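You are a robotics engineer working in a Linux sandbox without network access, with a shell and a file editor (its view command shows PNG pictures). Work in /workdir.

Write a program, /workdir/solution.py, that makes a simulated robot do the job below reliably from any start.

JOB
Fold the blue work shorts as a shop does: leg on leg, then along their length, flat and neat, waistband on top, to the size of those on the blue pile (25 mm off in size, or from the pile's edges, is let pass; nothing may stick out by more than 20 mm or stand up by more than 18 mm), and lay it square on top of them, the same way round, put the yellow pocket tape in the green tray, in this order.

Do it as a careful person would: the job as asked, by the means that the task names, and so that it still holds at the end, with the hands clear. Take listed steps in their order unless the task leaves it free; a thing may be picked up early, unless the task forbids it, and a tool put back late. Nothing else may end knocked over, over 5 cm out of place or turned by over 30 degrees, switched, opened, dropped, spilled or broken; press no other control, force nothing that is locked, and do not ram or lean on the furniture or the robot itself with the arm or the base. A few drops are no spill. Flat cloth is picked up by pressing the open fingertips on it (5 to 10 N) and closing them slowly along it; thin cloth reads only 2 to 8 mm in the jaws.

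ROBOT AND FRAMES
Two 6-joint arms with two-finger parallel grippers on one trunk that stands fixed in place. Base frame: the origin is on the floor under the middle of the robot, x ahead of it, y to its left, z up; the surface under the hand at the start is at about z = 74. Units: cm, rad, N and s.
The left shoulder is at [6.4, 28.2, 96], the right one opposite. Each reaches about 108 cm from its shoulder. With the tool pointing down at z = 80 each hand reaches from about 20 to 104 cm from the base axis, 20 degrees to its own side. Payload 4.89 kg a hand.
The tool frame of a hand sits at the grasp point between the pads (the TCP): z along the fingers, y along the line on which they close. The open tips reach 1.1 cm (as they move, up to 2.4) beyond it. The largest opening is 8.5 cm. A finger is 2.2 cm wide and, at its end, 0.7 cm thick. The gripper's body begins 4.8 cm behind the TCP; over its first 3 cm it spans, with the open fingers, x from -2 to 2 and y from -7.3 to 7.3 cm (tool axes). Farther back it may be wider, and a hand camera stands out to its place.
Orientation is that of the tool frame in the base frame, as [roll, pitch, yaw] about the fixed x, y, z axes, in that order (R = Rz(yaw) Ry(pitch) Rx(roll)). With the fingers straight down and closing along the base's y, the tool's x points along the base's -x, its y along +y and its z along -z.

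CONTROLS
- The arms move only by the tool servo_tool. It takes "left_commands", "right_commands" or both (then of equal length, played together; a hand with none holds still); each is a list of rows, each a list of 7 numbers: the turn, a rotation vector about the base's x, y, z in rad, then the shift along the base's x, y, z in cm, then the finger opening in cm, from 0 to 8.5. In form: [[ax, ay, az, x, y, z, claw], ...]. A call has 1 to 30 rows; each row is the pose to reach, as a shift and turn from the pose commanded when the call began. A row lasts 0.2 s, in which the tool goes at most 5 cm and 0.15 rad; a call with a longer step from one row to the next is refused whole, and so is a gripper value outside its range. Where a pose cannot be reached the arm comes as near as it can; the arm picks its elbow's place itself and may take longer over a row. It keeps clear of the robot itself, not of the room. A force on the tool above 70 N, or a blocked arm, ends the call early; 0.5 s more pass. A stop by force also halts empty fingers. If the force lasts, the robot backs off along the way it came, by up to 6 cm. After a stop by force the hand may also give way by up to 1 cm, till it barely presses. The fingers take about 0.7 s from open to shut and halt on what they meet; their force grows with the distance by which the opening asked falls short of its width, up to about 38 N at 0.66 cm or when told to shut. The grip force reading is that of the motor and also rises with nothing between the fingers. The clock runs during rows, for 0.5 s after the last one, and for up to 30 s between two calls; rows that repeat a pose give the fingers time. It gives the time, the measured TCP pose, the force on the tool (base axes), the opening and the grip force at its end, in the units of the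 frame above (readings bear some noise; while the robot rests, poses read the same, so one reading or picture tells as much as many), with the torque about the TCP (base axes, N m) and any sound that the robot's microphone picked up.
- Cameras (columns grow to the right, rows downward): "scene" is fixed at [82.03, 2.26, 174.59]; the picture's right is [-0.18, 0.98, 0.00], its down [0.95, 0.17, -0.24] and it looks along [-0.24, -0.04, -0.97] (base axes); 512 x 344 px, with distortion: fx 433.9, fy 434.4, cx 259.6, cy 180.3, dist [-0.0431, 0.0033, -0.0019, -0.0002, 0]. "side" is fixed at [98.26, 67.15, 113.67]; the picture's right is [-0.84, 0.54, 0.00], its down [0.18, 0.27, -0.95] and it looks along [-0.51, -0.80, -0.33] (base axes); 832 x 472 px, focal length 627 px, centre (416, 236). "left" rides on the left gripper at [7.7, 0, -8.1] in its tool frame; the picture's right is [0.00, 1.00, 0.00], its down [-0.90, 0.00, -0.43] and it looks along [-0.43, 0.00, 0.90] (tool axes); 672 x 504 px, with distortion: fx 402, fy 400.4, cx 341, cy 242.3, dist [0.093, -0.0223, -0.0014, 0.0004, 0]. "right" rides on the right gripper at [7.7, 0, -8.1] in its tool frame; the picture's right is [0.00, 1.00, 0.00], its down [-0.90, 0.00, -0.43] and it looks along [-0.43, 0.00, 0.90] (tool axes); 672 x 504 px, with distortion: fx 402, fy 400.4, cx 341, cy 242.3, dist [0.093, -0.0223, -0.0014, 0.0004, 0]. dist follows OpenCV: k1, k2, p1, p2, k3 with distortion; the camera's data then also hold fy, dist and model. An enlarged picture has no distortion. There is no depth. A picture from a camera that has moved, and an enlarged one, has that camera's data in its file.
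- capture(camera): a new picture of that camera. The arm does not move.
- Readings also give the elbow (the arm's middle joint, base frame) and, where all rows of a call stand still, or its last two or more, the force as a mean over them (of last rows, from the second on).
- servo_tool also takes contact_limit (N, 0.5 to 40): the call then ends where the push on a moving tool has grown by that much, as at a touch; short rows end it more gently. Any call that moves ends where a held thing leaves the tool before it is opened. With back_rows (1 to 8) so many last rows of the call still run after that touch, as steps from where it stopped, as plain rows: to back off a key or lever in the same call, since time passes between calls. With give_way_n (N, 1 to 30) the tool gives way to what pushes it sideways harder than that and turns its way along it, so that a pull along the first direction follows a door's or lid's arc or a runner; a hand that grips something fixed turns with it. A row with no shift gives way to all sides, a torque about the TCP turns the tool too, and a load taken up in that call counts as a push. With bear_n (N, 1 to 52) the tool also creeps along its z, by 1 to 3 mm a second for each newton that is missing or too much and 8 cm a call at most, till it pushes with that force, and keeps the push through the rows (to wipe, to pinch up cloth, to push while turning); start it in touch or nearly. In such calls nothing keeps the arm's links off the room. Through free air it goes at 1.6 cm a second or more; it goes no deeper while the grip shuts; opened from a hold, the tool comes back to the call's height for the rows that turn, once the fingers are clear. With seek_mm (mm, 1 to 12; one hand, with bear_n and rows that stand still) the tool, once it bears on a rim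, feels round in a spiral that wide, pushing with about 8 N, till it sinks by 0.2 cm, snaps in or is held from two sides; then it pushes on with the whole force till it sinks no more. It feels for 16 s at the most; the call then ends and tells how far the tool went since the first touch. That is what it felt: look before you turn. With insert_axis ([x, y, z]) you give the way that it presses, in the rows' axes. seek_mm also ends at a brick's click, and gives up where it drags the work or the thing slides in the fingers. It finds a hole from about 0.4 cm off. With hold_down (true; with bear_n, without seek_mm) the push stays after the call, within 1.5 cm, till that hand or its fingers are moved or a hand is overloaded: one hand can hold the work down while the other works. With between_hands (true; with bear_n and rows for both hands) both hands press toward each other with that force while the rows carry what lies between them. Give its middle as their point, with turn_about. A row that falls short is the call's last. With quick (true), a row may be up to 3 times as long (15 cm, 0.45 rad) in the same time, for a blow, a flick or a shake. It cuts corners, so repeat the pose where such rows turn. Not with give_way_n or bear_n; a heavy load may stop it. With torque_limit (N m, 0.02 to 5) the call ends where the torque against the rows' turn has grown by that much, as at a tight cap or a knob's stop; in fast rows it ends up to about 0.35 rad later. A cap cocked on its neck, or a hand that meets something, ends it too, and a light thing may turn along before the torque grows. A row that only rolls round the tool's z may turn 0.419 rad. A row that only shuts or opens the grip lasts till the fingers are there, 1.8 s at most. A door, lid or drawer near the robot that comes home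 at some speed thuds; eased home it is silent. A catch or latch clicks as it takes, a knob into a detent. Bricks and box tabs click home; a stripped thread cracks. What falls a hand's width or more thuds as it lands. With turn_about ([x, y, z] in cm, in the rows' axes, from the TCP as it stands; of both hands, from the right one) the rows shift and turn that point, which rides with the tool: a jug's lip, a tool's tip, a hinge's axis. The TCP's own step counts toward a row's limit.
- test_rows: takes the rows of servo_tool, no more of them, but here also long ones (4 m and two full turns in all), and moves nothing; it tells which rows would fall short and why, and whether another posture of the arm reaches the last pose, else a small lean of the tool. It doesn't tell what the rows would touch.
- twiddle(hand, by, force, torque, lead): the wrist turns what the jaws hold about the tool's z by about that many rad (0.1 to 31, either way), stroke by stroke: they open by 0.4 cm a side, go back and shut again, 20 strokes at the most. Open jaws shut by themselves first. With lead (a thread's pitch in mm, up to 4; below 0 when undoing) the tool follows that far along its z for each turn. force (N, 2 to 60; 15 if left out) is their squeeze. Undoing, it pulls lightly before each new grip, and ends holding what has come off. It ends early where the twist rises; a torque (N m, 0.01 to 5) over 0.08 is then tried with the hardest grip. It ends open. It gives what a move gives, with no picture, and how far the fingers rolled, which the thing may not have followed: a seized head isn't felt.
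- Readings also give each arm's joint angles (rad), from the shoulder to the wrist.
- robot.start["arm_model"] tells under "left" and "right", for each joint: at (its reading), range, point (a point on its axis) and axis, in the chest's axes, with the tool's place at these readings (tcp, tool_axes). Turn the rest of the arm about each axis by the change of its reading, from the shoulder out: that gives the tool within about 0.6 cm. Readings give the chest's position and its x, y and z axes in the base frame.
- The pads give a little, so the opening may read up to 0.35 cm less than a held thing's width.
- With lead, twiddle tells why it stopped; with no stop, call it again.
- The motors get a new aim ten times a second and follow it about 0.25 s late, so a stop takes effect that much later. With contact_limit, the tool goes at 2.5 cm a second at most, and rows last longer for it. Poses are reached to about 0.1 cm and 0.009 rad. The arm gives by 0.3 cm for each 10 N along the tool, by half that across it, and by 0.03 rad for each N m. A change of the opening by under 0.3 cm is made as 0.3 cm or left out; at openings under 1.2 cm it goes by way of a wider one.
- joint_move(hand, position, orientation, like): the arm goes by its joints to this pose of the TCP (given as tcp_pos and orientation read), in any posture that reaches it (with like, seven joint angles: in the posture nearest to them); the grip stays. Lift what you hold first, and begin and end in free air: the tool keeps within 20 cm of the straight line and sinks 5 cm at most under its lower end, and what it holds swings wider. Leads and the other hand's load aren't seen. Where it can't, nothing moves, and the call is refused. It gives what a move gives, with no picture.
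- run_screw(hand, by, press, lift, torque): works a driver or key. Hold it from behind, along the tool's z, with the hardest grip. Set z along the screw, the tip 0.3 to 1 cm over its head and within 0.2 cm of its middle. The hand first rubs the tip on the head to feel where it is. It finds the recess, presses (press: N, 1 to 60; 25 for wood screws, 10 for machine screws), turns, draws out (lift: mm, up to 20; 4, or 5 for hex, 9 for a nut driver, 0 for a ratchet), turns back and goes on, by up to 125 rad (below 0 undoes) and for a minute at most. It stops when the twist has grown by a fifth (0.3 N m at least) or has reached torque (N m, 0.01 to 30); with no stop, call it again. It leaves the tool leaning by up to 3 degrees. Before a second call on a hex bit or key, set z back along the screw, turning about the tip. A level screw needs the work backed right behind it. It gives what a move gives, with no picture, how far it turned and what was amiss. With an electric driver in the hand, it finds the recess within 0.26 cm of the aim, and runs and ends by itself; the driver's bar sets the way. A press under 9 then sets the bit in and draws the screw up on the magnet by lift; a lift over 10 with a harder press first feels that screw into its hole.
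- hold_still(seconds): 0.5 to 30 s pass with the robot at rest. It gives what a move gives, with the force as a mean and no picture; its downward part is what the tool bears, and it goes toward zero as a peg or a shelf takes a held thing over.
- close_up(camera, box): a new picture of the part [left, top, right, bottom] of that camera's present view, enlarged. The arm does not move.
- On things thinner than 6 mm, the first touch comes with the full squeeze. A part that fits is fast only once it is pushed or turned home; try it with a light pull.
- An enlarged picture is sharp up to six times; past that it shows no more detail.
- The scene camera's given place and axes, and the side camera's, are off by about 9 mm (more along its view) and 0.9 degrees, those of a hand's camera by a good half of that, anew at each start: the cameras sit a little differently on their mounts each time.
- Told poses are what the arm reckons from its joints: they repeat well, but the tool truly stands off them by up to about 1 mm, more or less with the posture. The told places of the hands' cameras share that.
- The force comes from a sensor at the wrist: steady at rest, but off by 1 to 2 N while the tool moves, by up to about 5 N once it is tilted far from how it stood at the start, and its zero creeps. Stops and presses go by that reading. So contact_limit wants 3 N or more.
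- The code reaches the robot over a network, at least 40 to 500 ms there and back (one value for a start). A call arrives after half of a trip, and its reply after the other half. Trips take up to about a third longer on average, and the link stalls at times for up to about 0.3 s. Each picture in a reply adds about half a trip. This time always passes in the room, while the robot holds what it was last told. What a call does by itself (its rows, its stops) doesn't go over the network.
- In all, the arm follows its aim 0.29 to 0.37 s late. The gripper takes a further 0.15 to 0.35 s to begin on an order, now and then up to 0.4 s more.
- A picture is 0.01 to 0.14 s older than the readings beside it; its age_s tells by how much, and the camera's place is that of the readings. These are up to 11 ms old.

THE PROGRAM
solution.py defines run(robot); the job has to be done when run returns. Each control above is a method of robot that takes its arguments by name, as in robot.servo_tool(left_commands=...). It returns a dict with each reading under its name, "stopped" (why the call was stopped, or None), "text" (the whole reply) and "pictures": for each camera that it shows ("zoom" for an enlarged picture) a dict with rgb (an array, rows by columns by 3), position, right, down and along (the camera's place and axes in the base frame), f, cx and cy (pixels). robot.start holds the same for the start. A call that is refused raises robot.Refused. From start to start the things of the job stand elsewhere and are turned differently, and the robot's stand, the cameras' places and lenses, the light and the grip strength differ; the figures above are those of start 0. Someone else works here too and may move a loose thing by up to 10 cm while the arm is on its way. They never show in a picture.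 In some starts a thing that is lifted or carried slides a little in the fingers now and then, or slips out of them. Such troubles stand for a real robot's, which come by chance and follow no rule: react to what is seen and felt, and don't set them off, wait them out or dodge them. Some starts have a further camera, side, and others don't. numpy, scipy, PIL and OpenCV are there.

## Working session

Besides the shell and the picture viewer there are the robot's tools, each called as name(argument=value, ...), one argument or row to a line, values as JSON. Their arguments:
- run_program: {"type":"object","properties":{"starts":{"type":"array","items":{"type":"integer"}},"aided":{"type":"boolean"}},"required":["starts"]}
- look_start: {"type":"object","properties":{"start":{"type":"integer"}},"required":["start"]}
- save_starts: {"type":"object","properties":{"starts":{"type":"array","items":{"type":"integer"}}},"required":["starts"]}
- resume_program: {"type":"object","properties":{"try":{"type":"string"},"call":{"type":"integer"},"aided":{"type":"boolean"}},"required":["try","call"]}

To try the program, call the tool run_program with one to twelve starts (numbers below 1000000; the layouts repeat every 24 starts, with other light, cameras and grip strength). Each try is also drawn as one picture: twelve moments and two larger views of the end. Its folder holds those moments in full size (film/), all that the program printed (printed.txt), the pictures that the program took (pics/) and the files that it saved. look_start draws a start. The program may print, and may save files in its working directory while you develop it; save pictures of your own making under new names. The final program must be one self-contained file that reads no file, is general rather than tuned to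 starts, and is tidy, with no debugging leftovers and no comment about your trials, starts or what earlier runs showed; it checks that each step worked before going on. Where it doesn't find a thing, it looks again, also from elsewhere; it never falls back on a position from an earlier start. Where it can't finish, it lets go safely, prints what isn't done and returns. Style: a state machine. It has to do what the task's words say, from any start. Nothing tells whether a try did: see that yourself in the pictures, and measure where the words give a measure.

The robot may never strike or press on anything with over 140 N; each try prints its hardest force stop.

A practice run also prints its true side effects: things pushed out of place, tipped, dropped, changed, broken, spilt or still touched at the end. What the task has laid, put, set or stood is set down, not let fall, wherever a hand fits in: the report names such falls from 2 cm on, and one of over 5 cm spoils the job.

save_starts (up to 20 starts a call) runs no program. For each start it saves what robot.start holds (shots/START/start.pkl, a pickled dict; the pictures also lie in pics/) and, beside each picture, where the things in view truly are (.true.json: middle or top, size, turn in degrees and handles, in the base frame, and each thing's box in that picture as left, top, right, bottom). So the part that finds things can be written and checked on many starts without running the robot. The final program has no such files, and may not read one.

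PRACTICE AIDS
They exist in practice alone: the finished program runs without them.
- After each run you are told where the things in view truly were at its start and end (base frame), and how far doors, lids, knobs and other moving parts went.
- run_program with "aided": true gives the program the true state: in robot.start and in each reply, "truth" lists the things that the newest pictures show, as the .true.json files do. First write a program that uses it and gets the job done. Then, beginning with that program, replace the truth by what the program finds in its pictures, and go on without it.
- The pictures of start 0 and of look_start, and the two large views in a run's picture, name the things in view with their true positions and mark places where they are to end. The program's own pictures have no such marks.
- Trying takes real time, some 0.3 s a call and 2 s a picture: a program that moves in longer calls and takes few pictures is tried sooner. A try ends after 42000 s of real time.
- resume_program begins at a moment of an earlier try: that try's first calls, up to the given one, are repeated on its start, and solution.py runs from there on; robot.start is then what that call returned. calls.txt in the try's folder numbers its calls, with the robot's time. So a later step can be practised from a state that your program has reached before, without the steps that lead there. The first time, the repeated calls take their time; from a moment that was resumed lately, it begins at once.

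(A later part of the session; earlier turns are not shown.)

```bash
cd /workdir/dev; head -c 29000 job.py
```

```text
# ---------------------------------------------------------------- the table

class Scene:
    """What is known of the table and of the things on it, and where there is room."""

    def __init__(self, arm):
        self.arm = arm
        self.table = self.pile = self.tray = self.tape = None

    def take_stock(self, pics):
        """Tells whether the pictures show all the things."""
        self.pile = find_pile(pics, self.table)
        self.tray = first(find_tray(pic, self.table) for pic in pics[::-1])
        self.tape = first(find_tape(pic, self.table) for pic in pics[::-1])
        return all((self.pile, self.tray, self.tape))

    def pile_mask(self):
        return Grid.fill(self.pile.place(PILE_OUTLINE))

    def tray_mask(self):
        return Grid.fill(self.tray.place(TRAY_OUTLINE))

    def shorts(self, pics):
        views = [TopView(pic, TABLE_Z + 0.7, self.table.mask) for pic in pics]
        inside = self.table.clearance(Grid.XY)
        cloth = Grid.morph(cloth_in(views) & (inside > 0.5) & ~Grid.morph(self.pile_mask(), cv2.MORPH_DILATE, 2.0), cv2.MORPH_CLOSE, 0.5)
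        parts = Grid.blobs(np.where(inside < 2.5, Grid.morph(cloth, cv2.MORPH_OPEN, 1.25), Grid.morph(cloth, cv2.MORPH_OPEN, 0.5)), 100.0)
        return Shorts(views, parts[0]) if parts else None

    def loose_mask(self):
        return self.tray_mask() | (np.linalg.norm(Grid.XY - self.tape.origin, axis=2) < 3.5)

    def from_things(self, xy):
        """How far a point lies from the pile, the tray and the tape."""
        return float(Grid.outside(self.pile_mask() | self.loose_mask())(xy))

    def room_to_pinch(self, xy):
        return self.table.clearance(xy) > 2.0 and self.from_things(xy) > 4.5

    def tape_is_parked(self):
        return (self.tray.origin - self.tape.origin) @ self.table.across > 0.0

    def parking_place(self, shorts, hand):
        """Free table within reach of that hand and of the right one, far to the pile's side but well inside the edges."""
        places = Grid.XY[::2, ::2].reshape(-1, 2)
        inside = self.table.clearance(places)
        free = (inside > 6.0) & (Grid.outside(self.pile_mask() | self.tray_mask())(places) > 7.0) & (shorts.outside(places) > 8.0)
        for arm in (self.arm[hand], self.arm["right"]):
            free &= np.abs(np.linalg.norm(places - arm.base[:2], axis=1) - 60.0) < 29.0
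        cost = places @ (self.table.across + 0.5 * self.table.inward) + 2.0 * np.maximum(9.0 - inside, 0.0)
        return places[free][np.argmin(cost[free])] if free.any() else None

    def tape_yaw(self, liked):
        """A heading near the liked one at which the open fingers clear the tray and the pile, and close beside the tape's corner."""
        outside, xy = Grid.outside(self.pile_mask() | self.tray_mask()), self.tape.origin

        def merit(yaw):
            room = min(*outside(xy + np.outer((-4.7, 4.7), left_of(direction(yaw)))), 3.0)
            return 30.0 * room - max(abs(wrap(yaw - self.tape.yaw, 180.0)), 25.0) - 0.1 * abs(yaw - liked)

        return liked if outside(xy) < 0.0 else max(liked + np.arange(-90.0, 90.0, 10.0), key=merit)

    def best_frame(self, yaws, lies, sweeps, reaches, liking):
        """The frame in which cloth lies on free table, sweeps over no thing and is within the hands' reach."""
        origins = Grid.XY[::8, ::8].reshape(-1, 2)
        origins = origins[(self.table.clearance(origins) > 2.0) & (origins[:, 0] < 106.0)]
        pile, loose = Grid.morph(self.pile_mask(), cv2.MORPH_DILATE, 2.5), Grid.morph(self.loose_mask(), cv2.MORPH_DILATE, 7.0)
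        off_table, fragile = self.table.clearance(Grid.XY) < 1.0, np.where(loose, 2.0, 0.1 * pile)
        best = (np.inf,)
        for yaw in yaws:
            frame = Frame((0.0, 0.0), yaw)
            cost = liking(origins, yaw) + 400.0 * Grid.read(fragile, origins[:, None] + frame.place(sweeps)).mean(1)
            for points, weight in lies:
                places = origins[:, None] + frame.place(points)
                cost += weight * Grid.read(off_table, places).mean(1) + 3.0 * max(weight, 40.0) * Grid.read(pile | loose, places).mean(1)
            for hand, point, limit, weight in reaches:
                over = np.linalg.norm(origins + frame.place(point) - self.arm[hand].base[:2], axis=1) - limit
                cost += weight * (np.maximum(over, 0.0) + 0.08 * np.maximum(over + 10.0, 0.0))
            best = min(best, (cost.min(), yaw, *origins[np.argmin(cost)]))
        return Frame(best[2:], best[1])

    def place_to_spread(self, even=False):
        """At the middle of the edge that the hands hold, with the cloth ahead of it and, if it hangs evenly, its seam within reach."""
        shape = patch((0.0, 44.0), (-1.0, 1.0), 9)
        shape[:, 1] *= np.interp(shape[:, 0], (0.0, 16.0, 44.0), (29.0, 28.0, 19.0))
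        shape[:, 1] -= 0.0 if even else np.interp(shape[:, 0], (0.0, 16.0, 44.0), (0.0, 5.0, 3.0))
        reaches = [(h, (0.0, -27.0 * SIDE[h]), 95.0, 3.0) for h in HANDS]
        far_hand = "left" if self.table.yaw > -20.0 else "right"
        reaches += [(OTHER[far_hand], (14.0, 0.0), 95.0, 4.0), (far_hand, (38.0, 0.0), 96.0, 4.0)] if even else []

        def liking(origins, yaw):
            cramped = 0.3 * np.maximum(44.0 - origins[:, 0], 0.0) + 0.6 * np.maximum(4.0 - self.table.clearance(origins), 0.0)
            return 0.2 * abs(yaw - self.table.yaw) + 0.05 * np.abs(origins[:, 1]) + cramped

        return self.best_frame(self.table.yaw + np.arange(-15.0, 31.0, 5.0), [(shape, 180.0), (shape[shape[:, 0] < 1.0], 60.0)], shape, reaches, liking)

    def place_to_double(self, waist_hand, droop):
        """At the waist's end of the fold, with the waist's hand on its own side of the other."""
        shape, side, trailing = along_outline(HALF_SHORTS, 3.0), SIDE[waist_hand], direction(90.0 + droop)
        hem = shape[:, 0] < -36.0

        def liking(origins, yaw):
            setting_out = origins + Frame((0.0, 0.0), yaw).place((-26.0, 2.0) + 50.0 * trailing)
            cramped = np.maximum(80.0 - origins[:, 0], 0.0) + 4.0 * np.maximum(origins[:, 1] - 0.45 * origins[:, 0], 0.0)
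            return 0.4 * abs(side * yaw - 5.0) + 0.15 * cramped + 1.5 * np.maximum(37.0 - setting_out[:, 0], 0.0)

        return self.best_frame(side * np.arange(0.0, 56.0, 5.0), [(patch((-32.0, -22.0), (0.0, 29.0), 6), 300.0), (shape[~hem], 100.0), (shape[hem], 35.0)],
                               np.vstack([shape + trail * trailing for trail in (0.0, 10.0, 20.0)]),
                               [(waist_hand, (0.0, 0.0), 100.0, 3.0), (OTHER[waist_hand], (-24.0, 2.0), 97.0, 3.0), ("right", (-27.0, 25.0), 94.0, 3.0)], liking)


# ---------------------------------------------------------------- handling

Pinch = namedtuple("Pinch", "cost yaw pose")


class Hands:
    """The handling steps that the job is made of."""

    CLEAR_Z = TABLE_Z + 14.0
    NEAREST = 34.0
    LEAST_GAP = -3.0
    SIDESTEPS = [4.5 * unit((x, y, 0.5)) for x, y in product((-1.0, 0.0, 1.0), repeat=2)]

    def __init__(self, body):
        self.body, self.arm = body, body.arm
        self.twist = {h: -90.0 for h in HANDS}
        self.misses = 0

    @staticmethod
    def aside(hand):
        return Pose(np.array([44.0, 46.0 * SIDE[hand], 116.0]), DOWN, WIDE)

    def above(self, hand, pose, height):
        """The pose raised, and drawn in or out as far as the reach asks."""
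        return pose._replace(pos=self.arm[hand].within(pose.pos + height * UP, pose.rot))

    def part(self):
        """While the arms are close together, a free hand takes the step that leaves most room, of those that the robot allows."""
        body = self.body
        for _ in range(6):
            if body.gap(body.aim) > 5.0:
                return
            steps = [{h: aim._replace(pos=aim.pos + step)} for h, aim in body.aim.items() for step in self.SIDESTEPS
                     if h not in self.holding() and self.arm[h].reaches(aim.pos + step, aim.rot, 0.5)]
            for step in sorted(steps, key=lambda step: -body.gap({**body.aim, **step}))[:8]:
                if not body.move().to(step).play():
                    break

    def travel(self, goals, move=None):
        """Free hands go to the goals clear of the table; an idle hand makes way."""
        if not move:
            self.part()
            move = self.body.move()
        for idle in set(HANDS) - set(goals) - set(self.holding()):
            if self.body.gap({**goals, idle: move.end(idle)}) < 8.0:
                goals = {**goals, idle: self.aside(idle)}
        low = {h: move.end(h) for h in goals if move.end(h).pos[2] < self.CLEAR_Z - 2.0}
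        if low:
            move.to({h: self.above(h, pose, self.CLEAR_Z - pose.pos[2]) for h, pose in low.items()}, step=6.0)
        wound = {h: Pose(None, turn(move.end(h).rot[:, 2], -self.arm[h].roll(move.end(h))) @ move.end(h).rot) for h, goal in goals.items()
                 if abs(self.arm[h].roll(goal) - self.arm[h].roll(move.end(h))) > 140.0}
        return (move.to(wound, step=12.0) if wound else move).to(goals, step=10.0)

    def look(self, goals):
        """Pictures from the goals, or from as near to them as the arms come in two goes."""
        for _ in range(2):
            if not self.travel(goals).wait(goals, 1).play():
                break
        return [self.body.capture(hand) for hand in goals]

    def look_with_both(self, goals):
        """A picture from each hand's goal, taken together where the arms leave each other room."""
        return self.look(goals) if self.body.gap(goals) > 0.0 else [self.look({h: goals[h]})[0] for h in HANDS]

    def look_at(self, hand, place, distance):
        return self.look({hand: self.body.viewpoint(hand, place, distance)})[0]

    def look_over(self, centre, distance):
        return self.look({h: self.body.viewpoint(h, centre + (0.0, 15.0 * SIDE[h]), distance, 0.0) for h in HANDS})

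    # -- the tape

    def tape_pose(self, hand, xy, yaw, z):
        """Fingers round the tape, closing across the heading yaw."""
        arm, pos = self.arm[hand], at(xy, z)
        yaw = arm.azimuth(pos) + wrap(yaw - arm.azimuth(pos), 180.0)
        rots = (tool(yaw, tilt, arm.azimuth(pos)) for tilt in sorted(range(-20, 31, 5), key=abs))
        return first(Pose(pos, rot) for rot in rots if arm.reaches(pos, rot) and arm.reaches(at(xy, TAPE_GRIP_Z - 1.0), rot))

    def take_tape(self, hand, xy, yaw):
        pose = self.tape_pose(hand, xy, yaw, TAPE_GRIP_Z)
        if not pose:
            raise Trouble("the tape is out of reach")
        move = self.travel({hand: self.above(hand, pose, 9.0)._replace(grip=WIDE), OTHER[hand]: self.aside(OTHER[hand])})
        move.to({hand: self.above(hand, pose, 4.5)}, step=3.0).run()
        self.body.move().to({hand: pose}, step=1.0).run(contact_limit=8.0)
        self.body.move().to({hand: Pose(grip=3.8)}).run()
        self.check_tape(hand)

    def has_tape(self, hand):
        return self.body.aim[hand].grip == 3.8 and self.body.opening(hand) > 4.3

    def check_tape(self, hand):
        if not self.has_tape(hand):
            raise Trouble("the tape is not in the fingers")

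    def carry_tape(self, hand, corners_of_way, yaw, things):
        """Carries the tape just over the table, rising only over the things in its way, given as (mask, height), and sets it down."""
        way = [self.body.pos(hand)[:2], *corners_of_way]
        route = np.vstack([line_between(p, q, 4.0)[1:] for p, q in zip(way, way[1:])])
        heights = np.max([np.clip(10.0 - Grid.outside(mask)(np.vstack([way[:1], route])), 1.4, height) for mask, height in things], axis=0)
        move = self.body.move().shift([hand], heights[0] * UP, step=3.0)
        for xy, height in zip(route, heights[1:]):
            pose = self.tape_pose(hand, xy, yaw, TAPE_GRIP_Z + height)
            if not pose:
                raise Trouble("the tape's way is out of reach")
            move.to({hand: pose}, step=6.0)
        move.run()
        self.check_tape(hand)
        self.set_tape_down(hand)

    def set_tape_down(self, hand):
        """Lowers the tape till it touches, then opens."""
        for _ in range(3):
            self.body.move().to({hand: Pose(at(self.body.pos(hand), TAPE_GRIP_Z - 0.1))}, step=0.6).play(contact_limit=4.0)
            if self.body.pos(hand)[2] < TAPE_GRIP_Z + 0.6:
                break
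        self.body.move().shift([hand], 0.1 * UP, grip=self.body.opening(hand) + 1.4).wait([hand], 3).shift([hand], 6.0 * UP, step=3.0).run()

    # -- pinching cloth

    def pinch_options(self, hand, xy, yaw, opening=4.5, slack=0, height=0.0, leans=(0,)):
        """Open fingertips on the cloth at xy, closing across the heading yaw or nearly so."""
        arm, options = self.arm[hand], []
        azimuth, reach = arm.azimuth(xy), finger_reach(opening)
        for change, least in product(range(-slack, slack + 1, 15), leans):
            turned = azimuth + wrap(yaw + change - azimuth, 180.0)
            for tilt in range(least, 46, 5):
                sin, cos = np.sin(np.radians(tilt)), np.cos(np.radians(tilt))
                pose = Pose(at(xy - (reach - 1.0) * sin * direction(turned), TABLE_Z + height + 0.6 + reach * cos + 0.9 * abs(sin)),
                            tool(turned, tilt), opening)
                if arm.reaches(pose.pos, pose.rot):
                    options.append(Pinch(abs(tilt) + 0.4 * abs(change), turned, pose))
                    break
        return sorted(options, key=lambda option: option.cost)

    def pinch_pair(self, places, **manner):
        """The most upright pinches that leave room between the arms, with their cost; each place is (xy, yaw) or (xy, yaw, opening)."""
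        options = [self.pinch_options(h, *places[h], **manner)[:7] for h in HANDS]
        rated = [(self.body.gap({"left": left.pose, "right": right.pose}), left, right) for left, right in product(*options)]
        return min(((left.cost + right.cost + 8.0 * max(-gap, 0.0), {"left": left, "right": right})
                    for gap, left, right in rated if gap > self.LEAST_GAP), key=lambda r: r[0], default=(np.inf, None))

    def note_twist(self, pinches):
        """Notes how the pinching hands stand to the line between both hands."""
        left, right = (pinches[h].pose.tip if h in pinches else self.tips()[h] for h in HANDS)
        self.twist.update({h: pinch.yaw - heading(left - right) for h, pinch in pinches.items()})

    def pinch(self, pinches, ease=0.0, rows=6):
        """Pinches the cloth up; if a hand misses, the pinching hands let go again."""
        poses = {h: pinch.pose for h, pinch in pinches.items()}
        self.note_twist(pinches)
        self.misses += 1
        move = self.travel({h: self.above(h, pose, 11.0) for h, pose in poses.items()})
        move.to({h: self.above(h, pose, 2.5) for h, pose in poses.items()}, step=4.3).to(poses, rows=2).run()
        self.body.move().wait(poses, 3).wait(poses, rows, grip=0.0).wait(poses, 4).run(bear_n=7.0)
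        middle = np.mean([pose.pos for pose in poses.values()], axis=0)
        self.body.move().to({h: self.above(h, pose._replace(pos=pose.pos + ease * unit(middle - pose.pos), grip=0.0), 4.0)
                             for h, pose in poses.items()}, step=2.0).run()
        if not set(poses) <= set(self.holding()):
            self.let_go(self.body.move().to({h: Pose(pose.pos + 0.5 * UP) for h, pose in poses.items()}), poses)
            raise Trouble("a pinch missed the cloth")
        self.misses = 0

    def holding(self):
        return [h for h in HANDS if self.body.aim[h].grip == 0.0 and self.body.opening(h) > 0.09]

    def check_holds(self, hands=HANDS):
        if not set(hands) <= set(self.holding()):
            raise Trouble("the cloth slipped out")

    def let_go(self, move, hands, opening=3.0):
        """Opens, and draws the fingers back along themselves."""
        move.wait(hands, 2, grip=opening).wait(hands, 3)
        move.to({h: Pose(move.end(h).pos - 2.5 * move.end(h).rot[:, 2]) for h in hands}, step=2.5)
        drawn = {h: Pose(move.end(h).pos + 2.0 * (UP - move.end(h).rot[:, 2]), move.end(h).rot) for h in hands}
        both = len(drawn) == 2 and self.as_turned({h: pose.tip for h, pose in drawn.items()}, {h: pose.rot for h, pose in drawn.items()})
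        move.to(both or {h: self.arm[h].leaning(pose.tip, pose.rot) or pose for h, pose in drawn.items()}).play()

    # -- carrying cloth

    def tips(self):
        return {h: Pose(self.body.pos(h), self.body.rot(h)).tip for h in HANDS}

    def span(self):
        return dist(*self.tips().values())

    def held_at(self, hand, tip, yaw, lean=np.eye(3)):
        """The pose of a hand that holds cloth, turned with it as far as the wrist allows."""
        azimuth = self.arm[hand].azimuth(tip)
        return self.arm[hand].leaning(tip, lean @ tool(azimuth + np.clip(wrap(yaw - azimuth), -145.0, 145.0)))

    def held_near(self, hand, xy, height, yaw):
        """The goal of one hand that holds cloth at that height over xy, or as near to it as the arm reaches."""
        nearer = (mix(xy, self.arm[hand].base[:2], share) for share in np.arange(0.0, 0.5, 0.03))
        pose = first(self.held_at(hand, at(place, TABLE_Z + height), yaw) for place in nearer)
        if not pose:
            raise Trouble("the arm cannot hold the cloth there")
        return {hand: pose}

    def parted(self, poses_for):
        """The poses for the least angle by which the hands lean apart to leave room between the arms, or None if out of reach."""
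        options = []
        for poses in map(poses_for, range(0, 31, 6)):
            if not all(poses.values()):
                break
            options.append((self.body.gap(poses), poses))
            if options[-1][0] > -1.5:
                break
        return max(options, key=lambda option: option[0], default=(0.0, None))[1]

    def pair(self, tips, roll=0.0):
        """Both hands with their fingertips there and rolled ahead round the line between them."""
        line = unit(tips["left"] - tips["right"])
        slope = np.degrees(np.arcsin(line[2]))
        return self.parted(lambda apart: {h: self.held_at(h, tips[h], heading(line) + self.twist[h],
                                                          turn(-line, roll) @ turn(np.cross(line, UP), slope - SIDE[h] * apart)) for h in HANDS})

    def as_turned(self, tips, rots):
        """Both hands with their fingertips there and turned so, as nearly as reach and room allow."""
        axis = np.cross(tips["left"] - tips["right"], UP)
        return self.parted(lambda apart: {h: self.arm[h].leaning(tips[h], turn(axis, -SIDE[h] * apart) @ rots[h]) for h in HANDS})

    def abreast(self, frame, span, height, roll=0.0):
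        return self.pair({h: at(frame.place((0.0, -SIDE[h] * span / 2)), TABLE_Z + height) for h in HANDS}, roll)

    def farthest_abreast(self, frame, spans, height):
        """The farthest frame ahead at which both hands hold cloth at each span; where one arm's reach is short, the other hand leads."""
        short = max(HANDS, key=lambda h: dist(frame.place((40.0, -SIDE[h] * max(spans) / 2)), self.arm[h].base[:2]))
        for ahead, lead in product(np.arange(46.0, 19.0, -1.5), (0.0, 10.0, 20.0)):
            far = Frame(frame.place((ahead, 0.0)), frame.yaw + SIDE[short] * lead)
            if (ahead < 38.0 or not lead) and all(self.abreast(far.moved((2.5, 0.0)), span, height) for span in spans):
                return far
        raise Trouble("the arms cannot hold the cloth there")

    def shake(self, far, span, profile):
        """Poses along a profile of (ahead, height) from that frame; the wrists stay still, so that the rows keep their time."""
        poses = first(self.abreast(far, span, profile[0, 1], roll) for roll in (25.0, 12.0, 0.0))
        if not poses:
            raise Trouble("the arms cannot hold the cloth there")
        return [{h: pose._replace(pos=pose.pos + at(ahead * far.a, height - profile[0, 1])) for h, pose in poses.items()} for ahead, height in profile]

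    def carry(self, goals, lift, step):
        """Lifts both hands and takes them to the goals with an easy start and stop, keeping the cloth between them taut."""
        if not goals:
            raise Trouble("the arms cannot hold the cloth there")
        move, starts = self.body.move(), dict(self.body.aim)
        spins = {h: Rotation.from_matrix(goals[h].rot @ starts[h].rot.T).as_rotvec() for h in HANDS}
        middles = [(p["left"].tip + p["right"].tip) / 2 for p in (starts, goals)]
        lines = [p["left"].tip - p["right"].tip for p in (starts, goals)]
        rows = max(max((dist(starts[h].tip, goals[h].tip) + lift) / step, np.linalg.norm(spins[h]) / (0.035 * step)) for h in HANDS)
        for s in np.linspace(0.0, 1.0, int(1.5 * rows) + 3)[1:-1]:
            s = s * s * (3 - 2 * s)
            middle = (1 - s) ** 2 * middles[0] + 2 * s * (1 - s) * (middles[0] + lift * UP) + s ** 2 * middles[1]
            half = unit(mix(*lines, s ** 2)) * mix(*np.linalg.norm(lines, axis=1), s) / 2
            poses = self.as_turned({h: middle + SIDE[h] * half for h in HANDS},
                                   {h: Rotation.from_rotvec(s ** 2 * spins[h]).as_matrix() @ starts[h].rot for h in HANDS})
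            if poses:
                move.to(poses, step=12.0)
        return move.to(goals, step=12.0)

    def upend(self, upper, slope):
        """Raises one hand over the other, till the line between them has that slope and points away from the robot, and then both."""
        tips, lower, span = self.tips(), OTHER[upper], self.span()
        start = heading(tips[upper] - tips[lower])

        def poses(height, advance, end):
            share = min((height - 4.0) / 16.0, 1.0)
            angle, way = np.radians(slope * share), at(direction(mix(start, end, share)), 0.0)
            low = at(tips[lower], TABLE_Z + height) + advance * span * (1.0 - np.cos(angle)) * way
            return self.pair({lower: low, upper: low + span * (np.cos(angle) * way + np.sin(angle) * UP)})

        paths = ([poses(height, advance, end) for height in (*np.linspace(6.0, 20.0, 9), 24.5, 29.0, 33.0)]
                 for end, advance in product(SIDE[upper] * np.array([5.0, 25.0, 45.0]), (0.6, 0.3, 0.0, -0.3)))
        return self.follow(self.body.move(), first(path for path in paths if all(path) and min(map(self.body.gap, path)) > self.LEAST_GAP))

    def tighten(self, most):
        """Draws the hands apart till the cloth is taut; returns the span."""
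        self.check_holds()
        tips = self.tips()
        half = unit(tips["left"] - tips["right"]) * max(most - self.span(), 1.0) / 2
        self.body.move().to({h: Pose(self.body.pos(h) + SIDE[h] * half) for h in HANDS}, step=1.0).play(contact_limit=4.0)
        self.check_holds()
        return self.span()

    def drape(self, ends, drag, depth, run, roll=0.0):
        """Poses that lay hanging cloth down by drawing it along the heading drag till the fingertips are at ends, or None.

        The hands go well ahead just as the hem touches down, so that it trails and does not tuck under.
        """
        way = at(direction(drag), 0.0)
        drop = {h: depth + ends[h] @ way - min(end @ way for end in ends.values()) for h in HANDS}
        sunk = np.array([-4.0, 0.0, 8.0, max(drop.values())])
        behind = np.array([run - depth - 4.0, run - depth, min(run - depth, 4.0), 0.0])
        gone = np.r_[0.0, np.cumsum(np.hypot(np.diff(sunk), np.diff(sunk - behind)))]
        stages = np.r_[0.0, np.linspace(gone[1], gone[-1], int(gone[-1] / 4.6) + 1)]
        path = [self.pair(ends, roll)]
        for down, lag in zip(np.interp(stages[::-1], gone, sunk), np.interp(stages[::-1], gone, behind)):
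            if not path[0]:
                break
            rise = {h: max(drop[h] - down, 0.0) for h in HANDS}
            path.insert(0, self.pair({h: ends[h] + (rise[h] + 1.5) * UP - (rise[h] + lag) * way for h in HANDS},
                                     roll * max(3.0 * down / sunk[-1] - 2.0, 0.0)))
        return path if path[0] else None

    def longest_drape(self, ends, drag, depth, longest, roll=0.0):
        """The drape with the longest run that the arms can make."""
        for run, share in product(np.arange(longest, depth / 2, -3.0), (1.0, 0.5, 0.0)):
            path = self.drape(ends, drag, depth, run, share * roll)
            if path and all(p.tip[0] > self.NEAREST for p in path[0].values()) and min(map(self.body.gap, path[::-2])) > self.LEAST_GAP:
                return path
        return None

    def follow(self, move, path, step=7.0):
        if not (path and all(path)):
            raise Trouble("the arms cannot lay the cloth there")
        for poses in path:
            move.to(poses, step=step)
        return move


# ---------------------------------------------------------------- the job

class State(Enum):
    SURVEY = auto()
    CALIBRATE = auto()
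    PARK_TAPE = auto()
    INSPECT = auto()
    LIFT_HEAP = auto()
    TAKE_TAIL = auto()
    FREE_A_HAND = auto()
    REGRIP = auto()
    SPREAD = auto()
    LEG_ON_LEG = auto()
    LAY_DOUBLED = auto()
    CHECK_LEGS = auto()
    FOLD = auto()
    FLING = auto()
    STACK = auto()
    SMOOTH = auto()
    CHECK_STACK = auto()
    UNSTACK = auto()
    STOW_TAPE = auto()
    CHECK_TAPE = auto()
    DONE = auto()
    GIVE_UP = auto()


Lay = namedtuple("Lay", "frame ends")
Lay.__doc__ = "How the hands last laid the shorts down: the frame points from the two ends they held to the free end."


class Job:
    """The state machine: each state is the method of its name and returns the next state."""

    TASKS = {State.CHECK_STACK: "fold the shorts and lay them on the pile", State.CHECK_TAPE: "put the tape in the tray"}
    MOST_VISITS = 20
    MOST_TROUBLES = 6
    MOST_STACKINGS = 2
    MOST_SWINGS = 3
    LOOKOUTS = ((46.0, 27.0, 128.0, 0.0, -12.0), (58.0, 27.0, 134.0, 0.0, 18.0), (50.0, 48.0, 130.0, 25.0, 10.0), (72.0, 20.0, 130.0, 0.0, 25.0))
    SHORT_TAIL, LONG_TAIL = 51.0, 66.0
    HEM_SPAN = 58.0
    SHAKE_OUT = np.array([(-28.5, 50.5), (-19.0, 50.5), (-9.5, 50.5), (0.0, 50.5), (-5.0, 43.5), (-10.0, 32.5), (-15.0, 21.5)])
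    SWING_OUT = np.array([(-1.5, 52.0), (-8.3, 52.0), (-19.0, 51.5), (-24.5, 51.5), (-13.2, 52.0), (-4.0, 48.0), (0.0, 48.5),
                          (-4.0, 43.0), (-3.3, 31.0), (-1.5, 19.5)])
    UPENDED = 58.0
    LEANS = (-20, -10, 0, 10, 20, 30, 40)
    DROOP = 36.0
    SEAM_SHIFT = 0.3
    FOLD_AT = 26.5
    INSET = 2.5
    PATS = ((2.5, 23.5), (6.0, 24.0), (10.0, 27.0), (16.5, 25.0), (16.5, 27.0), (18.0, 20.0), (22.0, 15.5), (25.0, 15.5), (24.5, 17.5),
            (25.0, 10.0), (25.0, 4.5), (17.0, 2.5), (2.5, 5.0), (9.0, 2.5))
    SWINGS = (((-1.0, 30.0), (-6.0, 30.0), (-13.0, 30.0), (-6.0, 31.0), (0.0, 29.0), (0.0, 19.0), (0.0, 9.0)),
              ((-1.5, 31.0), (-8.0, 31.0), (-17.0, 31.5), (-7.5, 33.0), (0.0, 31.0), (0.0, 20.0), (0.0, 8.0)))

    def __init__(self, robot):
        self.body = Body(robot)
        self.hands = Hands(self.body)
        self.scene = Scene(self.body.arm)
        self.visits = Counter()
        self.done = set()
        self.overview = []
        self.troubles = self.regrips = self.swings = self.skew = 0
        self.tail = self.SHORT_TAIL
        self.where = self.shorts = self.lay = self.seam = self.waist_hand = self.drape = self.doubled = self.handle = self.pile_edge = None

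    def run(self):
        state = State.SURVEY
        while state not in (State.DONE, State.GIVE_UP):
            self.visits[state] += 1
            try:
                state = self.step(state) if self.visits[state] <= self.MOST_VISITS else State.GIVE_UP
                self.troubles = 0
            except (Trouble, self.body.robot.Refused) as trouble:
                print(f"{state.name}: {trouble}")
                self.troubles += 1
                state = self.after_trouble(state)
        if state is State.GIVE_UP:
            self.put_down()
        for check, task in self.TASKS.items():
            if check not in self.done:
                print("Not done:", task)

    def step(self, state):
        return getattr(self, state.name.lower())()

    def after_trouble(self, state):
        held = self.hands.holding()
        if self.troubles > self.MOST_TROUBLES:
            return State.GIVE_UP
        if len(held) == 2:
            if self.troubles > 2:
                return State.FREE_A_HAND
            return state if state in (State.LAY_DOUBLED, State.FLING, State.STACK) else State.SPREAD
        if held:
            return State.TAKE_TAIL
        if state in (State.CALIBRATE, State.SMOOTH) and self.troubles > 1:
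            return State(state.value + 1)
        if state in (State.SURVEY, State.CALIBRATE, State.PARK_TAPE, State.SMOOTH, State.CHECK_STACK, State.UNSTACK, State.STOW_TAPE, State.CHECK_TAPE):
            return state
        return State.CHECK_LEGS if state in (State.CHECK_LEGS, State.FOLD) else State.INSPECT

    def free_a_hand(self):
        """Where the
```

```bash
cd /workdir/dev; tail -c +29001 job.py | head -c 29500
```

```text
 two hands cannot go on together, the one nearer to the robot lets go."""
        tips = self.hands.tips()
        hand = min(HANDS, key=lambda h: tips[h][0])
        self.body.move().wait([hand], 5, grip=4.0).run()
        self.body.move().shift([hand], np.array([-8.0, 8.0 * SIDE[hand], 4.0]), step=2.0).play()
        return State.TAKE_TAIL

    def put_down(self):
        """Sets down whatever the hands hold and raises them."""
        try:
            self.drop_tape()
            held = self.hands.holding()
            if held:
                self.body.move().to({h: Pose(at(self.body.pos(h), TABLE_Z + 8.0)) for h in held}, step=2.0).play(contact_limit=6.0)
                self.hands.let_go(self.body.move(), held)
            self.hands.travel({h: Pose(np.array([46.0, 30.0 * SIDE[h], 115.0]), DOWN, WIDE) for h in HANDS}).play()
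        except (Trouble, self.body.robot.Refused) as trouble:
            print("While letting go:", trouble)

    # -- finding the things

    def survey(self):
        pics, self.body.mounting = [], {}
        for x, y, z, yaw, tilt in self.LOOKOUTS:
            pics += self.hands.look({h: Pose(np.array([x, SIDE[h] * y, z]), tool(SIDE[h] * yaw, tilt), WIDE) for h in HANDS})
            if len(pics) > 2:
                self.scene.table = Table([TopView(pic) for pic in pics])
                self.shorts = self.scene.take_stock(pics) and self.scene.shorts(pics)
                if self.shorts:
                    self.overview, self.where = pics, self.shorts.middle
                    return State.CALIBRATE
        raise Trouble("not all the things are in view")

    def calibrate(self):
        """Each hand's camera sights one thing from several sides, which tells how it sits on its mount."""
        scene = self.scene
        things = sorted([(scene.tape, find_tape, TAPE_LABEL_Z), (scene.tray, find_tray, TRAY_MIDDLE_Z)], key=lambda t: -t[0].origin[1])
        marks, pics = dict(zip(HANDS, things)), []
        for distance, swing in ((50.0, -55.0), (32.0, 55.0)):
            pics += self.hands.look_with_both({h: self.body.viewpoint(h, mark.origin, distance, self.body.arm[h].azimuth(mark.origin) + SIDE[h] * swing)
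                                               for h, (mark, _, _) in marks.items()})
        pics, errors = self.overview + pics, {}
        for hand, (_, find, z) in marks.items():
            seen = [(pic, find(pic, scene.table)) for pic in pics if pic["camera"] == hand]
            if seen[-1][1] and seen[-2][1]:
                error, miss = mounting_error([(pic, at(mark.origin, z)) for pic, mark in seen if mark])
                errors.update({hand: error} if miss < 0.5 else {})
        if len(errors) < 2 and self.visits[State.CALIBRATE] < 3:
            return State.SURVEY
        self.body.mounting = errors
        pics = [remounted(pic, errors.get(pic["camera"], np.zeros(6))) for pic in pics]
        scene.table = Table([TopView(pic) for pic in pics[:len(self.overview)]])
        return State.PARK_TAPE if scene.take_stock(pics) else State.SURVEY

    def see_tape(self, hand):
        """Looks for the tape from close by, then from farther off, then all over the table."""
        table = self.scene.table
        for place, distance in ((self.scene.tape.origin, 34.0), (self.scene.tape.origin, 60.0),
                                (table.middle + 25.0 * table.across, 70.0), (table.middle - 25.0 * table.across, 70.0)):
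            pic = self.hands.look_at(hand, place, distance)
            tape = find_tape(pic, table)
            if tape:
                self.scene.tape, self.scene.tray = tape, find_tray(pic, table) or self.scene.tray
                return tape.origin
        raise Trouble("the tape is not in view")

    def see_tray(self, hand):
        for distance in (36.0, 62.0):
            tray = find_tray(self.hands.look_at(hand, self.scene.tray.origin, distance), self.scene.table)
            if tray:
                self.scene.tray = tray
                return tray
        raise Trouble("the tray is not in view")

    # -- the tape

    def hand_for(self, *places):
        """The hand for which none of the places is very near or very far."""
        return min(HANDS, key=lambda h: max(abs(dist(place, self.body.arm[h].base[:2]) - 58.0) for place in places))

    def drop_tape(self):
        for hand in filter(self.hands.has_tape, HANDS):
            self.hands.set_tape_down(hand)

    def park_tape(self):
        """Moves the tape out of the way of the shorts, to the far side of the tray; the left hand brings it to the right one."""
        scene = self.scene
        self.drop_tape()
        hand = "right" if dist(scene.tape.origin, self.body.arm["right"].base[:2]) < 90.0 else "left"
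        place = scene.parking_place(self.shorts, hand)
        if place is None or scene.tape_is_parked() or dist(place, scene.tape.origin) < 4.0 or self.visits[State.PARK_TAPE] > 7:
            return State.INSPECT
        start = self.see_tape(hand)
        bend = mix(start + ((place - start) @ scene.table.inward) * scene.table.inward, place, 0.25)
        yaw = scene.tape_yaw(scene.table.yaw)
        self.hands.take_tape(hand, start, yaw)
        way = [bend, place] if scene.table.clearance(bend) > 4.0 else [place]
        self.hands.carry_tape(hand, way, yaw, [(scene.tray_mask(), 3.7), (scene.pile_mask(), 4.4), (self.shorts.mask, 10.0)])
        scene.tape = Frame(place, 0.0)
        return State.PARK_TAPE

    def stow_tape(self):
        scene = self.scene
        self.drop_tape()
        hand = self.hand_for(scene.tape.origin, scene.tray.origin)
        tray = self.see_tray(hand)
        self.hands.take_tape(hand, self.see_tape(hand), scene.tape_yaw(tray.yaw + 90.0))
        tray = scene.tray
        self.hands.carry_tape(hand, [tray.origin], tray.yaw + 90.0, [(scene.tray_mask(), 3.7), (scene.pile_mask(), 7.0)])
        scene.tape = tray
        return State.CHECK_TAPE

    def check_tape(self):
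        hand = self.hand_for(self.scene.tray.origin)
        along, across = np.abs(self.scene.tray.local(self.see_tape(hand)))
        if along > 4.5 or across > 1.8:
            return State.STOW_TAPE
        self.done.add(State.CHECK_TAPE)
        return State.DONE

    # -- opening the shorts out

    def inspect(self):
        """Looks at how the shorts lie and chooses the next step."""
        scene, table = self.scene, self.scene.table
        for distance in (60.0, 66.0, 72.0):
            pics = self.hands.look_over(self.where, distance)
            self.shorts = scene.shorts(pics)
            self.where = self.shorts.middle if self.shorts else table.middle + 15.0 * table.across
            if self.shorts and self.shorts.all_in_view(table):
                break
        if not self.shorts:
            return State.UNSTACK if self.visits[State.FLING] else State.SURVEY
        scene.tray = first(find_tray(pic, table) for pic in pics) or scene.tray
        tape = first(find_tape(pic, table) for pic in pics)
        if tape and dist(tape.origin, scene.tape.origin) > 4.0:
            scene.tape = tape
            return State.PARK_TAPE
        if not self.lay or self.shorts.area < 900.0:
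            return State.LIFT_HEAP
        self.seam = seam, crotch = self.shorts.centre_seam(self.lay.frame)
        widths, slack = self.shorts.widths(seam), min(0.15 * (self.visits[State.SPREAD] - 2), 0.8)
        if (self.tail == self.LONG_TAIL and abs(dist(seam.origin, crotch) - RISE) < 2.3 + slack and self.shorts.band(seam) > BAND - 0.7 - slack
                and -2.0 - 2.0 * slack < widths.min() and widths[:, :2].max() < 4.5 + 2.0 * slack):
            return State.LEG_ON_LEG
        return State.REGRIP

    def next_try(self, options):
        """The best option, or after pinches that missed one of the next best."""
        return options[self.hands.misses % len(options)]

    def pinch(self, pinches, **manner):
        self.hands.pinch(pinches, **manner)
        self.lay = self.handle = None

    def lift_heap(self):
        """One hand lifts the shorts by the handle that an earlier step found, or else by a corner at their near side."""
        mask, inward = self.shorts.mask, self.scene.table.inward
        places = [(tip + 3.0 * way, way) for tip, way, angle in sorted(corners(mask, 5.0), key=lambda c: c[2] + 3.0 * c[0] @ inward)]
        places.append((Grid.XY.reshape(-1, 2)[np.argmax(Grid.depth(mask))], inward))
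        if self.handle is not None:
            way = inward_at(mask, self.handle)
            places[:0] = [(self.handle + inset * way, way) for inset in (2.0, 4.0, 6.0)]
        self.tail = self.LONG_TAIL if self.shorts.area > 900.0 else self.SHORT_TAIL
        options = [{hand: pinch} for xy, way in places if self.scene.room_to_pinch(xy) for hand in HANDS if hand == "left" or xy[1] < -20.0
                   for pinch in self.hands.pinch_options(hand, xy, heading(way), slack=45)[:1]]
        if not options:
            return State.UNSTACK
        self.pinch(self.next_try(options))
        return State.TAKE_TAIL

    def take_tail(self):
        """The holding hand trails the shorts across the table, and the other pinches a corner of their far end.

        The hand sinks slowly while the end touches down, so that the end does not tuck under.
        """
        hands, table, holder = self.hands, self.scene.table, first(self.hands.holding())
        if not holder:
            return State.INSPECT
        taker, side, frame = OTHER[holder], SIDE[holder], self.scene.place_to_spread()
        frame = frame.moved((0.0, side * max(dist(frame.place((16.0, 0.0)), self.body.arm[taker].base[:2]) - 88.0, 0.0)))
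        self.where, self.regrips = frame.place((16.0, 0.0)), 0
        farthest = first(across for across in np.arange(4.0 - 0.73 * self.tail, -33.0) if table.clearance(frame.place((16.0, across * side))) > 2.0) or -33.0

        def hold(across, height):
            return hands.held_near(holder, frame.place((16.0, across * side)), height, frame.yaw)

        for across, height in ((farthest, 0.48 * self.tail), (-22.0, 13.0)):
            tip = hands.tips()[holder]
            clear = max(tip[2] - TABLE_Z, 33.6 if self.scene.from_things(tip[:2]) > 12.0 else 58.0)
            move = hands.travel({taker: hands.aside(taker)}) if hands.tips()[taker][1] * side > -35.0 else self.body.move()
            move.to(hands.held_near(holder, tip[:2], clear, frame.yaw), step=6.0).to(hold(22.0, min(self.tail + 10.0, 72.0)), step=6.0)
            move.to(hold(22.0, self.tail + 3.5), rows=3).to(hold(-5.0, self.tail - 5.0), step=7.5)
            move.to(hold(across + 7.0, height + 2.0), step=6.0).to(hold(across, height))
            hands.travel({taker: self.body.viewpoint(taker, frame.place((14.0, 4.0 * side)), 48.0)}, move).wait([taker], 1).run()
            hands.check_holds([holder])
            pinch = self.tail_pinch(taker, frame)
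            if pinch and hands.misses < 4:
                hands.pinch({taker: pinch})
                hands.twist = {holder: -90.0, taker: pinch.yaw - frame.yaw - 90.0}
                return State.SPREAD
        move = hands.travel({taker: hands.aside(taker)}).to(hold(-8.0, 40.0), step=6.0)
        hands.let_go(move.to(hold(-8.0, 2.0)), [holder])
        return State.INSPECT

    def tail_pinch(self, hand, frame):
        """A pinch at a corner of the end that trails on the table, the farther inside the more have missed.

        Shorts that hang at full length end in a corner; a shorter bundle has its leg at the near side.
        """
        tail = self.scene.shorts([self.body.capture(hand)])
        if not tail:
            return None
        end = tail.farthest(direction(frame.yaw + SIDE[hand] * (105.0 if self.tail == self.LONG_TAIL else 158.3)))
        way = inward_at(tail.mask, end)
        places = filter(self.scene.room_to_pinch, (end + inset * way for inset in np.arange(2.5 + self.hands.misses, 9.0)))
        return first(pinch for xy in places for pinch in self.hands.pinch_options(hand, xy, heading(way), slack=45))

    def corner_pinches(self, tips, most_inset):
        """Pinches for both hands as near to two corners as room and reach allow, or None."""
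        def place(hand, tip):
            way = inward_at(self.shorts.mask, tip)
            spots = filter(self.scene.room_to_pinch, (tip + inset * way for inset in np.arange(3.0 + self.hands.misses % 3, most_inset + 0.1)))
            return first((xy, heading(way)) for xy in spots if self.hands.pinch_options(hand, xy, heading(way), slack=45))

        options = []
        for order in (tips, tips[::-1]):
            places, askew = {h: place(h, tip) for h, tip in zip(HANDS, order)}, abs(wrap(heading(order[0] - order[1]) - 90.0))
            if all(places.values()) and askew < 100.0:
                cost, pinches = self.hands.pinch_pair(places, slack=45)
                options.append((cost + askew, pinches))
        return min(options, key=lambda option: option[0], default=(0.0, None))[1]

    def regrip(self):
        """Takes the two corners that are most likely the outer ends of the hems."""
        shorts, (frame, ends), (seam, crotch) = self.shorts, self.lay, self.seam
        outermost = [shorts.farthest(-SIDE[h] * frame.b) for h in HANDS]
        apex = shorts.farthest(frame.a)
        pairs = [[apex, corner] for corner in sorted(outermost, key=lambda corner: -dist(corner, apex))]
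        by_hems = shorts.notch(*ends) > 2.3 and (self.tail == self.SHORT_TAIL or abs(dist(seam.origin, crotch) - RISE) < 4.5)
        if by_hems:
            pairs.insert(0, outermost)
        elif dist(*ends) < WAIST + 3.0:
            pairs.insert(0, shorts.two_corners(frame, 0.8))
        pinches = first(self.corner_pinches(pair, 10.0) for pair in pairs if dist(*pair) > 25.0)
        if not pinches or self.regrips >= (2 if by_hems else 3):
            self.handle = max(outermost, key=lambda corner: dist(corner, crotch)) if by_hems else apex
            return State.LIFT_HEAP
        self.pinch(pinches, ease=1.0)
        self.regrips, self.tail = self.regrips + 1, self.LONG_TAIL
        return State.SPREAD

    def spread(self):
        """Both hands open the shorts to their natural width, shake them out and draw them back onto the table.

        Where the arms reach less far ahead than the shorts are long, a swing back and forth throws them the rest of the way.
        """
        hands, frame = self.hands, self.scene.place_to_spread(self.tail == self.LONG_TAIL)
        span, self.where = min(hands.span(), self.HEM_SPAN - 4.0), frame.place((19.0, 0.0))
        far = hands.farthest_abreast(frame, (span, self.HEM_SPAN), 52.0)
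        swing = self.SWING_OUT - (0.0, 3.0 if self.tail == self.SHORT_TAIL else 0.0)
        profile = self.SHAKE_OUT if frame.local(far.origin)[0] > 40.5 else swing
        hands.carry(hands.shake(far, span, profile)[0], 10.0, 8.0).run()
        span = hands.tighten(self.HEM_SPAN + 1.5) - 1.5
        ahead, height = profile[-1]
        stages = [*np.linspace((*frame.local(far.place((ahead, 0.0))), far.yaw, height, 25.0), (3.0, 0.0, frame.yaw, 3.1, 0.0), 8)[1:],
                  (1.5, 0.0, frame.yaw, 2.0, 0.0), (0.0, 0.0, frame.yaw, 1.2, 0.0)]
        drawn = [hands.abreast(Frame(frame.place((a, b)), yaw), span, level, roll) for a, b, yaw, level, roll in stages]
        hands.follow(self.body.move(), hands.shake(far, span, profile)[1:] + list(filter(None, drawn)), 14.5).run()
        hands.check_holds()
        self.lay = Lay(frame, [tip[:2] for tip in hands.tips().values()])
        hands.let_go(self.body.move(), HANDS, 4.0)
        return State.INSPECT

    # -- folding

    def leg_on_leg(self):
        """Lifted by both ends of the centre seam, the shorts hang leg on leg."""
        hands, (seam, notch) = self.hands, self.seam
        top, crotch = seam.place([(1.7 - max(self.shorts.band(seam), BAND), self.SEAM_SHIFT), (3.2 - dist(seam.origin, notch), self.SEAM_SHIFT)])
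        yaw, span = heading(top - crotch), dist(top, crotch) + 0.3
        options = [(*hands.pinch_pair({h: (top, yaw + skew, 7.0), OTHER[h]: (crotch, yaw - skew, 5.0)}, leans=self.LEANS), h, skew)
                   for h in HANDS for skew in (0.0, -15.0, 15.0)]
        for _, pinches, waist_hand, _ in sorted((o for o in options if o[1]), key=lambda o: o[0] - 20.0 * SIDE[o[2]] + 2.0 * abs(o[3])):
            hands.note_twist(pinches)
            best = self.scene.place_to_double(waist_hand, self.DROOP)
            for frame in (best.moved((-nearer, nearer)) for nearer in (0.0, 2.0, 4.0, 6.0)):
                ends = {h: at(frame.place((-2.3 - back, 2.0)), TABLE_Z + 1.5) for h, back in ((waist_hand, 0.0), (OTHER[waist_hand], span))}
                path = hands.longest_drape(ends, frame.yaw + 90.0 - self.DROOP, 33.5, 50.0, 45.0 * SIDE[waist_hand])
                if path:
                    self.pinch(pinches, rows=10)
                    self.doubled, self.where, self.drape, self.waist_hand = frame, frame.place((-23.0, 14.0)), path, waist_hand
                    return State.LAY_DOUBLED
        return State.REGRIP

    def lay_doubled(self):
        """The shorts rise waist first, so that their legs fall free, and are then drawn out on their side."""
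        hands = self.hands
        if hands.tips()[self.waist_hand][2] < TABLE_Z + 12.0:
            hands.upend(self.waist_hand, self.UPENDED).wait(HANDS, 3).run()
            hands.check_holds()
        hands.carry(self.drape[0], 8.0, 6.0).wait(HANDS, 3).run()
        hands.check_holds()
        hands.follow(self.body.move(), self.drape[1:]).run()
        hands.check_holds()
        hands.let_go(self.body.move(), HANDS, 2.6)
        return State.CHECK_LEGS

    def check_legs(self):
        scene, body = self.scene, self.body
        pics = self.hands.look_with_both({"left": body.viewpoint("left", self.doubled.place((-26.0, 13.0)), 60.0, self.doubled.yaw),
                                          "right": body.viewpoint("right", scene.pile.place(PILE_SIZE / 2), 54.0)})
        scene.pile = find_pile(pics[1:], scene.table) or find_pile(pics, scene.table) or scene.pile
        self.shorts = scene.shorts(pics[:1])
        if not self.shorts:
            return State.INSPECT
        self.doubled = self.shorts.doubled(self.doubled)
        shape = self.doubled.place(HALF_SHORTS)
        lacking, (beyond, where) = self.shorts.lacks(shape, scene.table), self.shorts.beyond(shape)
        if max(lacking - 1.0, beyond) < 3.1 + 0.4 * self.visits[State.LAY_DOUBLED]:
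            return State.FOLD
        self.handle = where if beyond > 2.5 else None
        return State.INSPECT

    def fold(self):
        """Lifted by both ends of the line across them, the doubled shorts hang folded along their length.

        Where the hems miss the pile's width, the line is skewed so that they swing over to it.
        """
        frame = self.doubled
        hip = 10.0 + self.shorts.edge(frame.place((-self.FOLD_AT, 10.0)), frame.b, 25.0)
        self.skew = np.clip((PILE_SIZE[1] + 0.6 - frame.local(self.shorts.farthest(frame.b))[1]) / 1.6, -0.6, 1.8)
        ends = frame.place([(0.4 * self.skew - self.FOLD_AT, self.INSET), (-0.6 * self.skew - self.FOLD_AT, hip - self.INSET)])
        _, pinches = self.hands.pinch_pair({h: (xy, frame.yaw + 90.0) for h, xy in zip(HANDS, ends)}, height=0.3, opening=6.0, leans=self.LEANS)
        if not pinches:
            return State.INSPECT
        self.pinch(pinches, rows=10)
        self.pile_edge, self.swings = far_edge(self.body.capture("scene"), self.scene.pile, self.scene.table), 0
        return State.FLING

    def over_pile(self, ahead, height, span, roll=0.0, lead=0.0):
        """Both hands hold the fold that far over the pile, the right one ahead by lead."""
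        pile, ahead, lead = self.scene.pile, ahead + 0.4 * self.skew, lead - self.skew
        places = (ahead, self.INSET), (ahead + lead, self.INSET + np.sqrt(span ** 2 - lead ** 2))
        tips = {h: at(pile.place(ab), PILE_TOP + height) for h, ab in zip(HANDS, places)}
        return first(self.hands.pair(tips, share * roll) for share in (1.0, 0.7, 0.4, 0.0))

    def swing(self, reach, span):
        """Poses that swing the hanging shorts back and then out, and bring the hands down that far over the pile."""
        starts = list(filter(None, (self.over_pile(2.5, 19.0, span, roll, 2.0) for roll in (30.0, 15.0, 0.0))))
        shifts = np.array([at((reach - 2.5 + ahead) * self.scene.pile.a, height - 19.0) for ahead, height in self.SWINGS[self.swings > 0]])
        paths = [first(self.body.arm[h].leaning_path(start[h].tip + shifts, start[h].rot, 0.8) for start in starts) for h in HANDS]
        return [dict(zip(HANDS, poses)) for poses in zip(*paths)] if all(paths) else None

    def fling(self):
        """A short swing lays the waistband beyond the pile; a first pull back shows whether it lies stretched out."""
        hands, span, pile, table = self.hands, self.hands.span(), self.scene.pile, self.scene.table
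        reach = first(ahead for ahead in np.arange(25.0, 5.0, -1.0) if (ahead <= 16.0 or table.clearance(pile.place((ahead + 13.0, 0.0))) > 0.0)
                      and self.swing(ahead, span))
        if not reach:
            raise Trouble("the pile is out of reach")
        swing, pause = self.swing(reach, span), min(reach - 3.0, 9.0)
        self.where = pile.place((13.0, -15.0))
        self.swings += 1
        hands.carry(swing[0], 30.0, 5.0).wait(HANDS, 5).run()
        hands.check_holds()
        hands.follow(self.body.move(), swing[1:], 14.9).run()
        drawn = [self.over_pile(mix(reach - 2.0, pause, s), mix(7.5, 3.5, s), span, mix(30.0, 42.0, s), mix(2.0, 0.7, s)) for s in np.linspace(0.0, 1.0, 5)]
        hands.follow(self.body.move(), list(filter(None, drawn)), 5.0).run()
        hands.check_holds()
        gains = far_edge(self.body.capture("scene"), pile, table) - self.pile_edge
        tucked_under = np.sum(gains < min(3.5, reach - 9.0)) > 2
        return State.FLING if tucked_under and self.swings < self.MOST_SWINGS else State.STACK

    def stack(self):
        """Draws the shorts back till they lie square on the pile."""
        hands, span = self.hands, self.hands.span()
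        stages = (4.0, 2.6, 47.0), (2.1, 2.3, 50.0), (2.1, 1.3, 50.0)
        hands.follow(self.body.move(), [self.over_pile(ahead, height, span, roll) for ahead, height, roll in stages], 3.0).run()
        hands.check_holds()
        hands.let_go(self.body.move(), HANDS, 2.6)
        return State.SMOOTH

    def smooth(self):
        """The right hand's open fingertips pat the corners and the waistband flat."""
        hands, pile = self.hands, self.scene.pile
        pats = [pat.pose for ab in self.PATS for pat in hands.pinch_options("right", pile.place(ab), pile.yaw, 3.5, 30, PILE_TOP - TABLE_Z - 0.1)[:1]]
        move = hands.travel({"left": hands.aside("left"), "right": hands.above("right", pats[0], 9.0)})
        for pat in pats:
            raised = {"right": hands.above("right", pat, 5.5)}
            move.to(raised, step=9.0).wait(raised, 1).to({"right": pat}, step=2.0).wait(raised, 2).to(raised, step=3.0)
        move.run()
        return State.CHECK_STACK

    def check_stack(self):
        scene = self.scene
        pic = self.hands.look_at("right", scene.pile.place(PILE_SIZE / 2), 47.0 + 3.0 * (self.visits[State.CHECK_STACK] % 3))
        fault = stack_fault(pic, scene.pile, scene.table)
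        if fault:
            print("CHECK_STACK:", fault)
            return State.UNSTACK if self.visits[State.STACK] < self.MOST_STACKINGS else State.STOW_TAPE
        self.done.add(State.CHECK_STACK)
        return State.STOW_TAPE

    def unstack(self):
        """Takes badly laid shorts off the pile again."""
        pile = self.scene.pile
        self.pinch(self.next_try([{"right": pinch} for ab in ((24.0, 3.0), (12.0, 12.0), (5.0, 5.0), (5.0, 20.0), (15.0, 24.0))
                                  for pinch in self.hands.pinch_options("right", pile.place(ab), pile.yaw, 4.5, 45, PILE_TOP - TABLE_Z + 0.6)[:1]]))
        return State.TAKE_TAIL


def run(robot):
    Job(robot).run()
```

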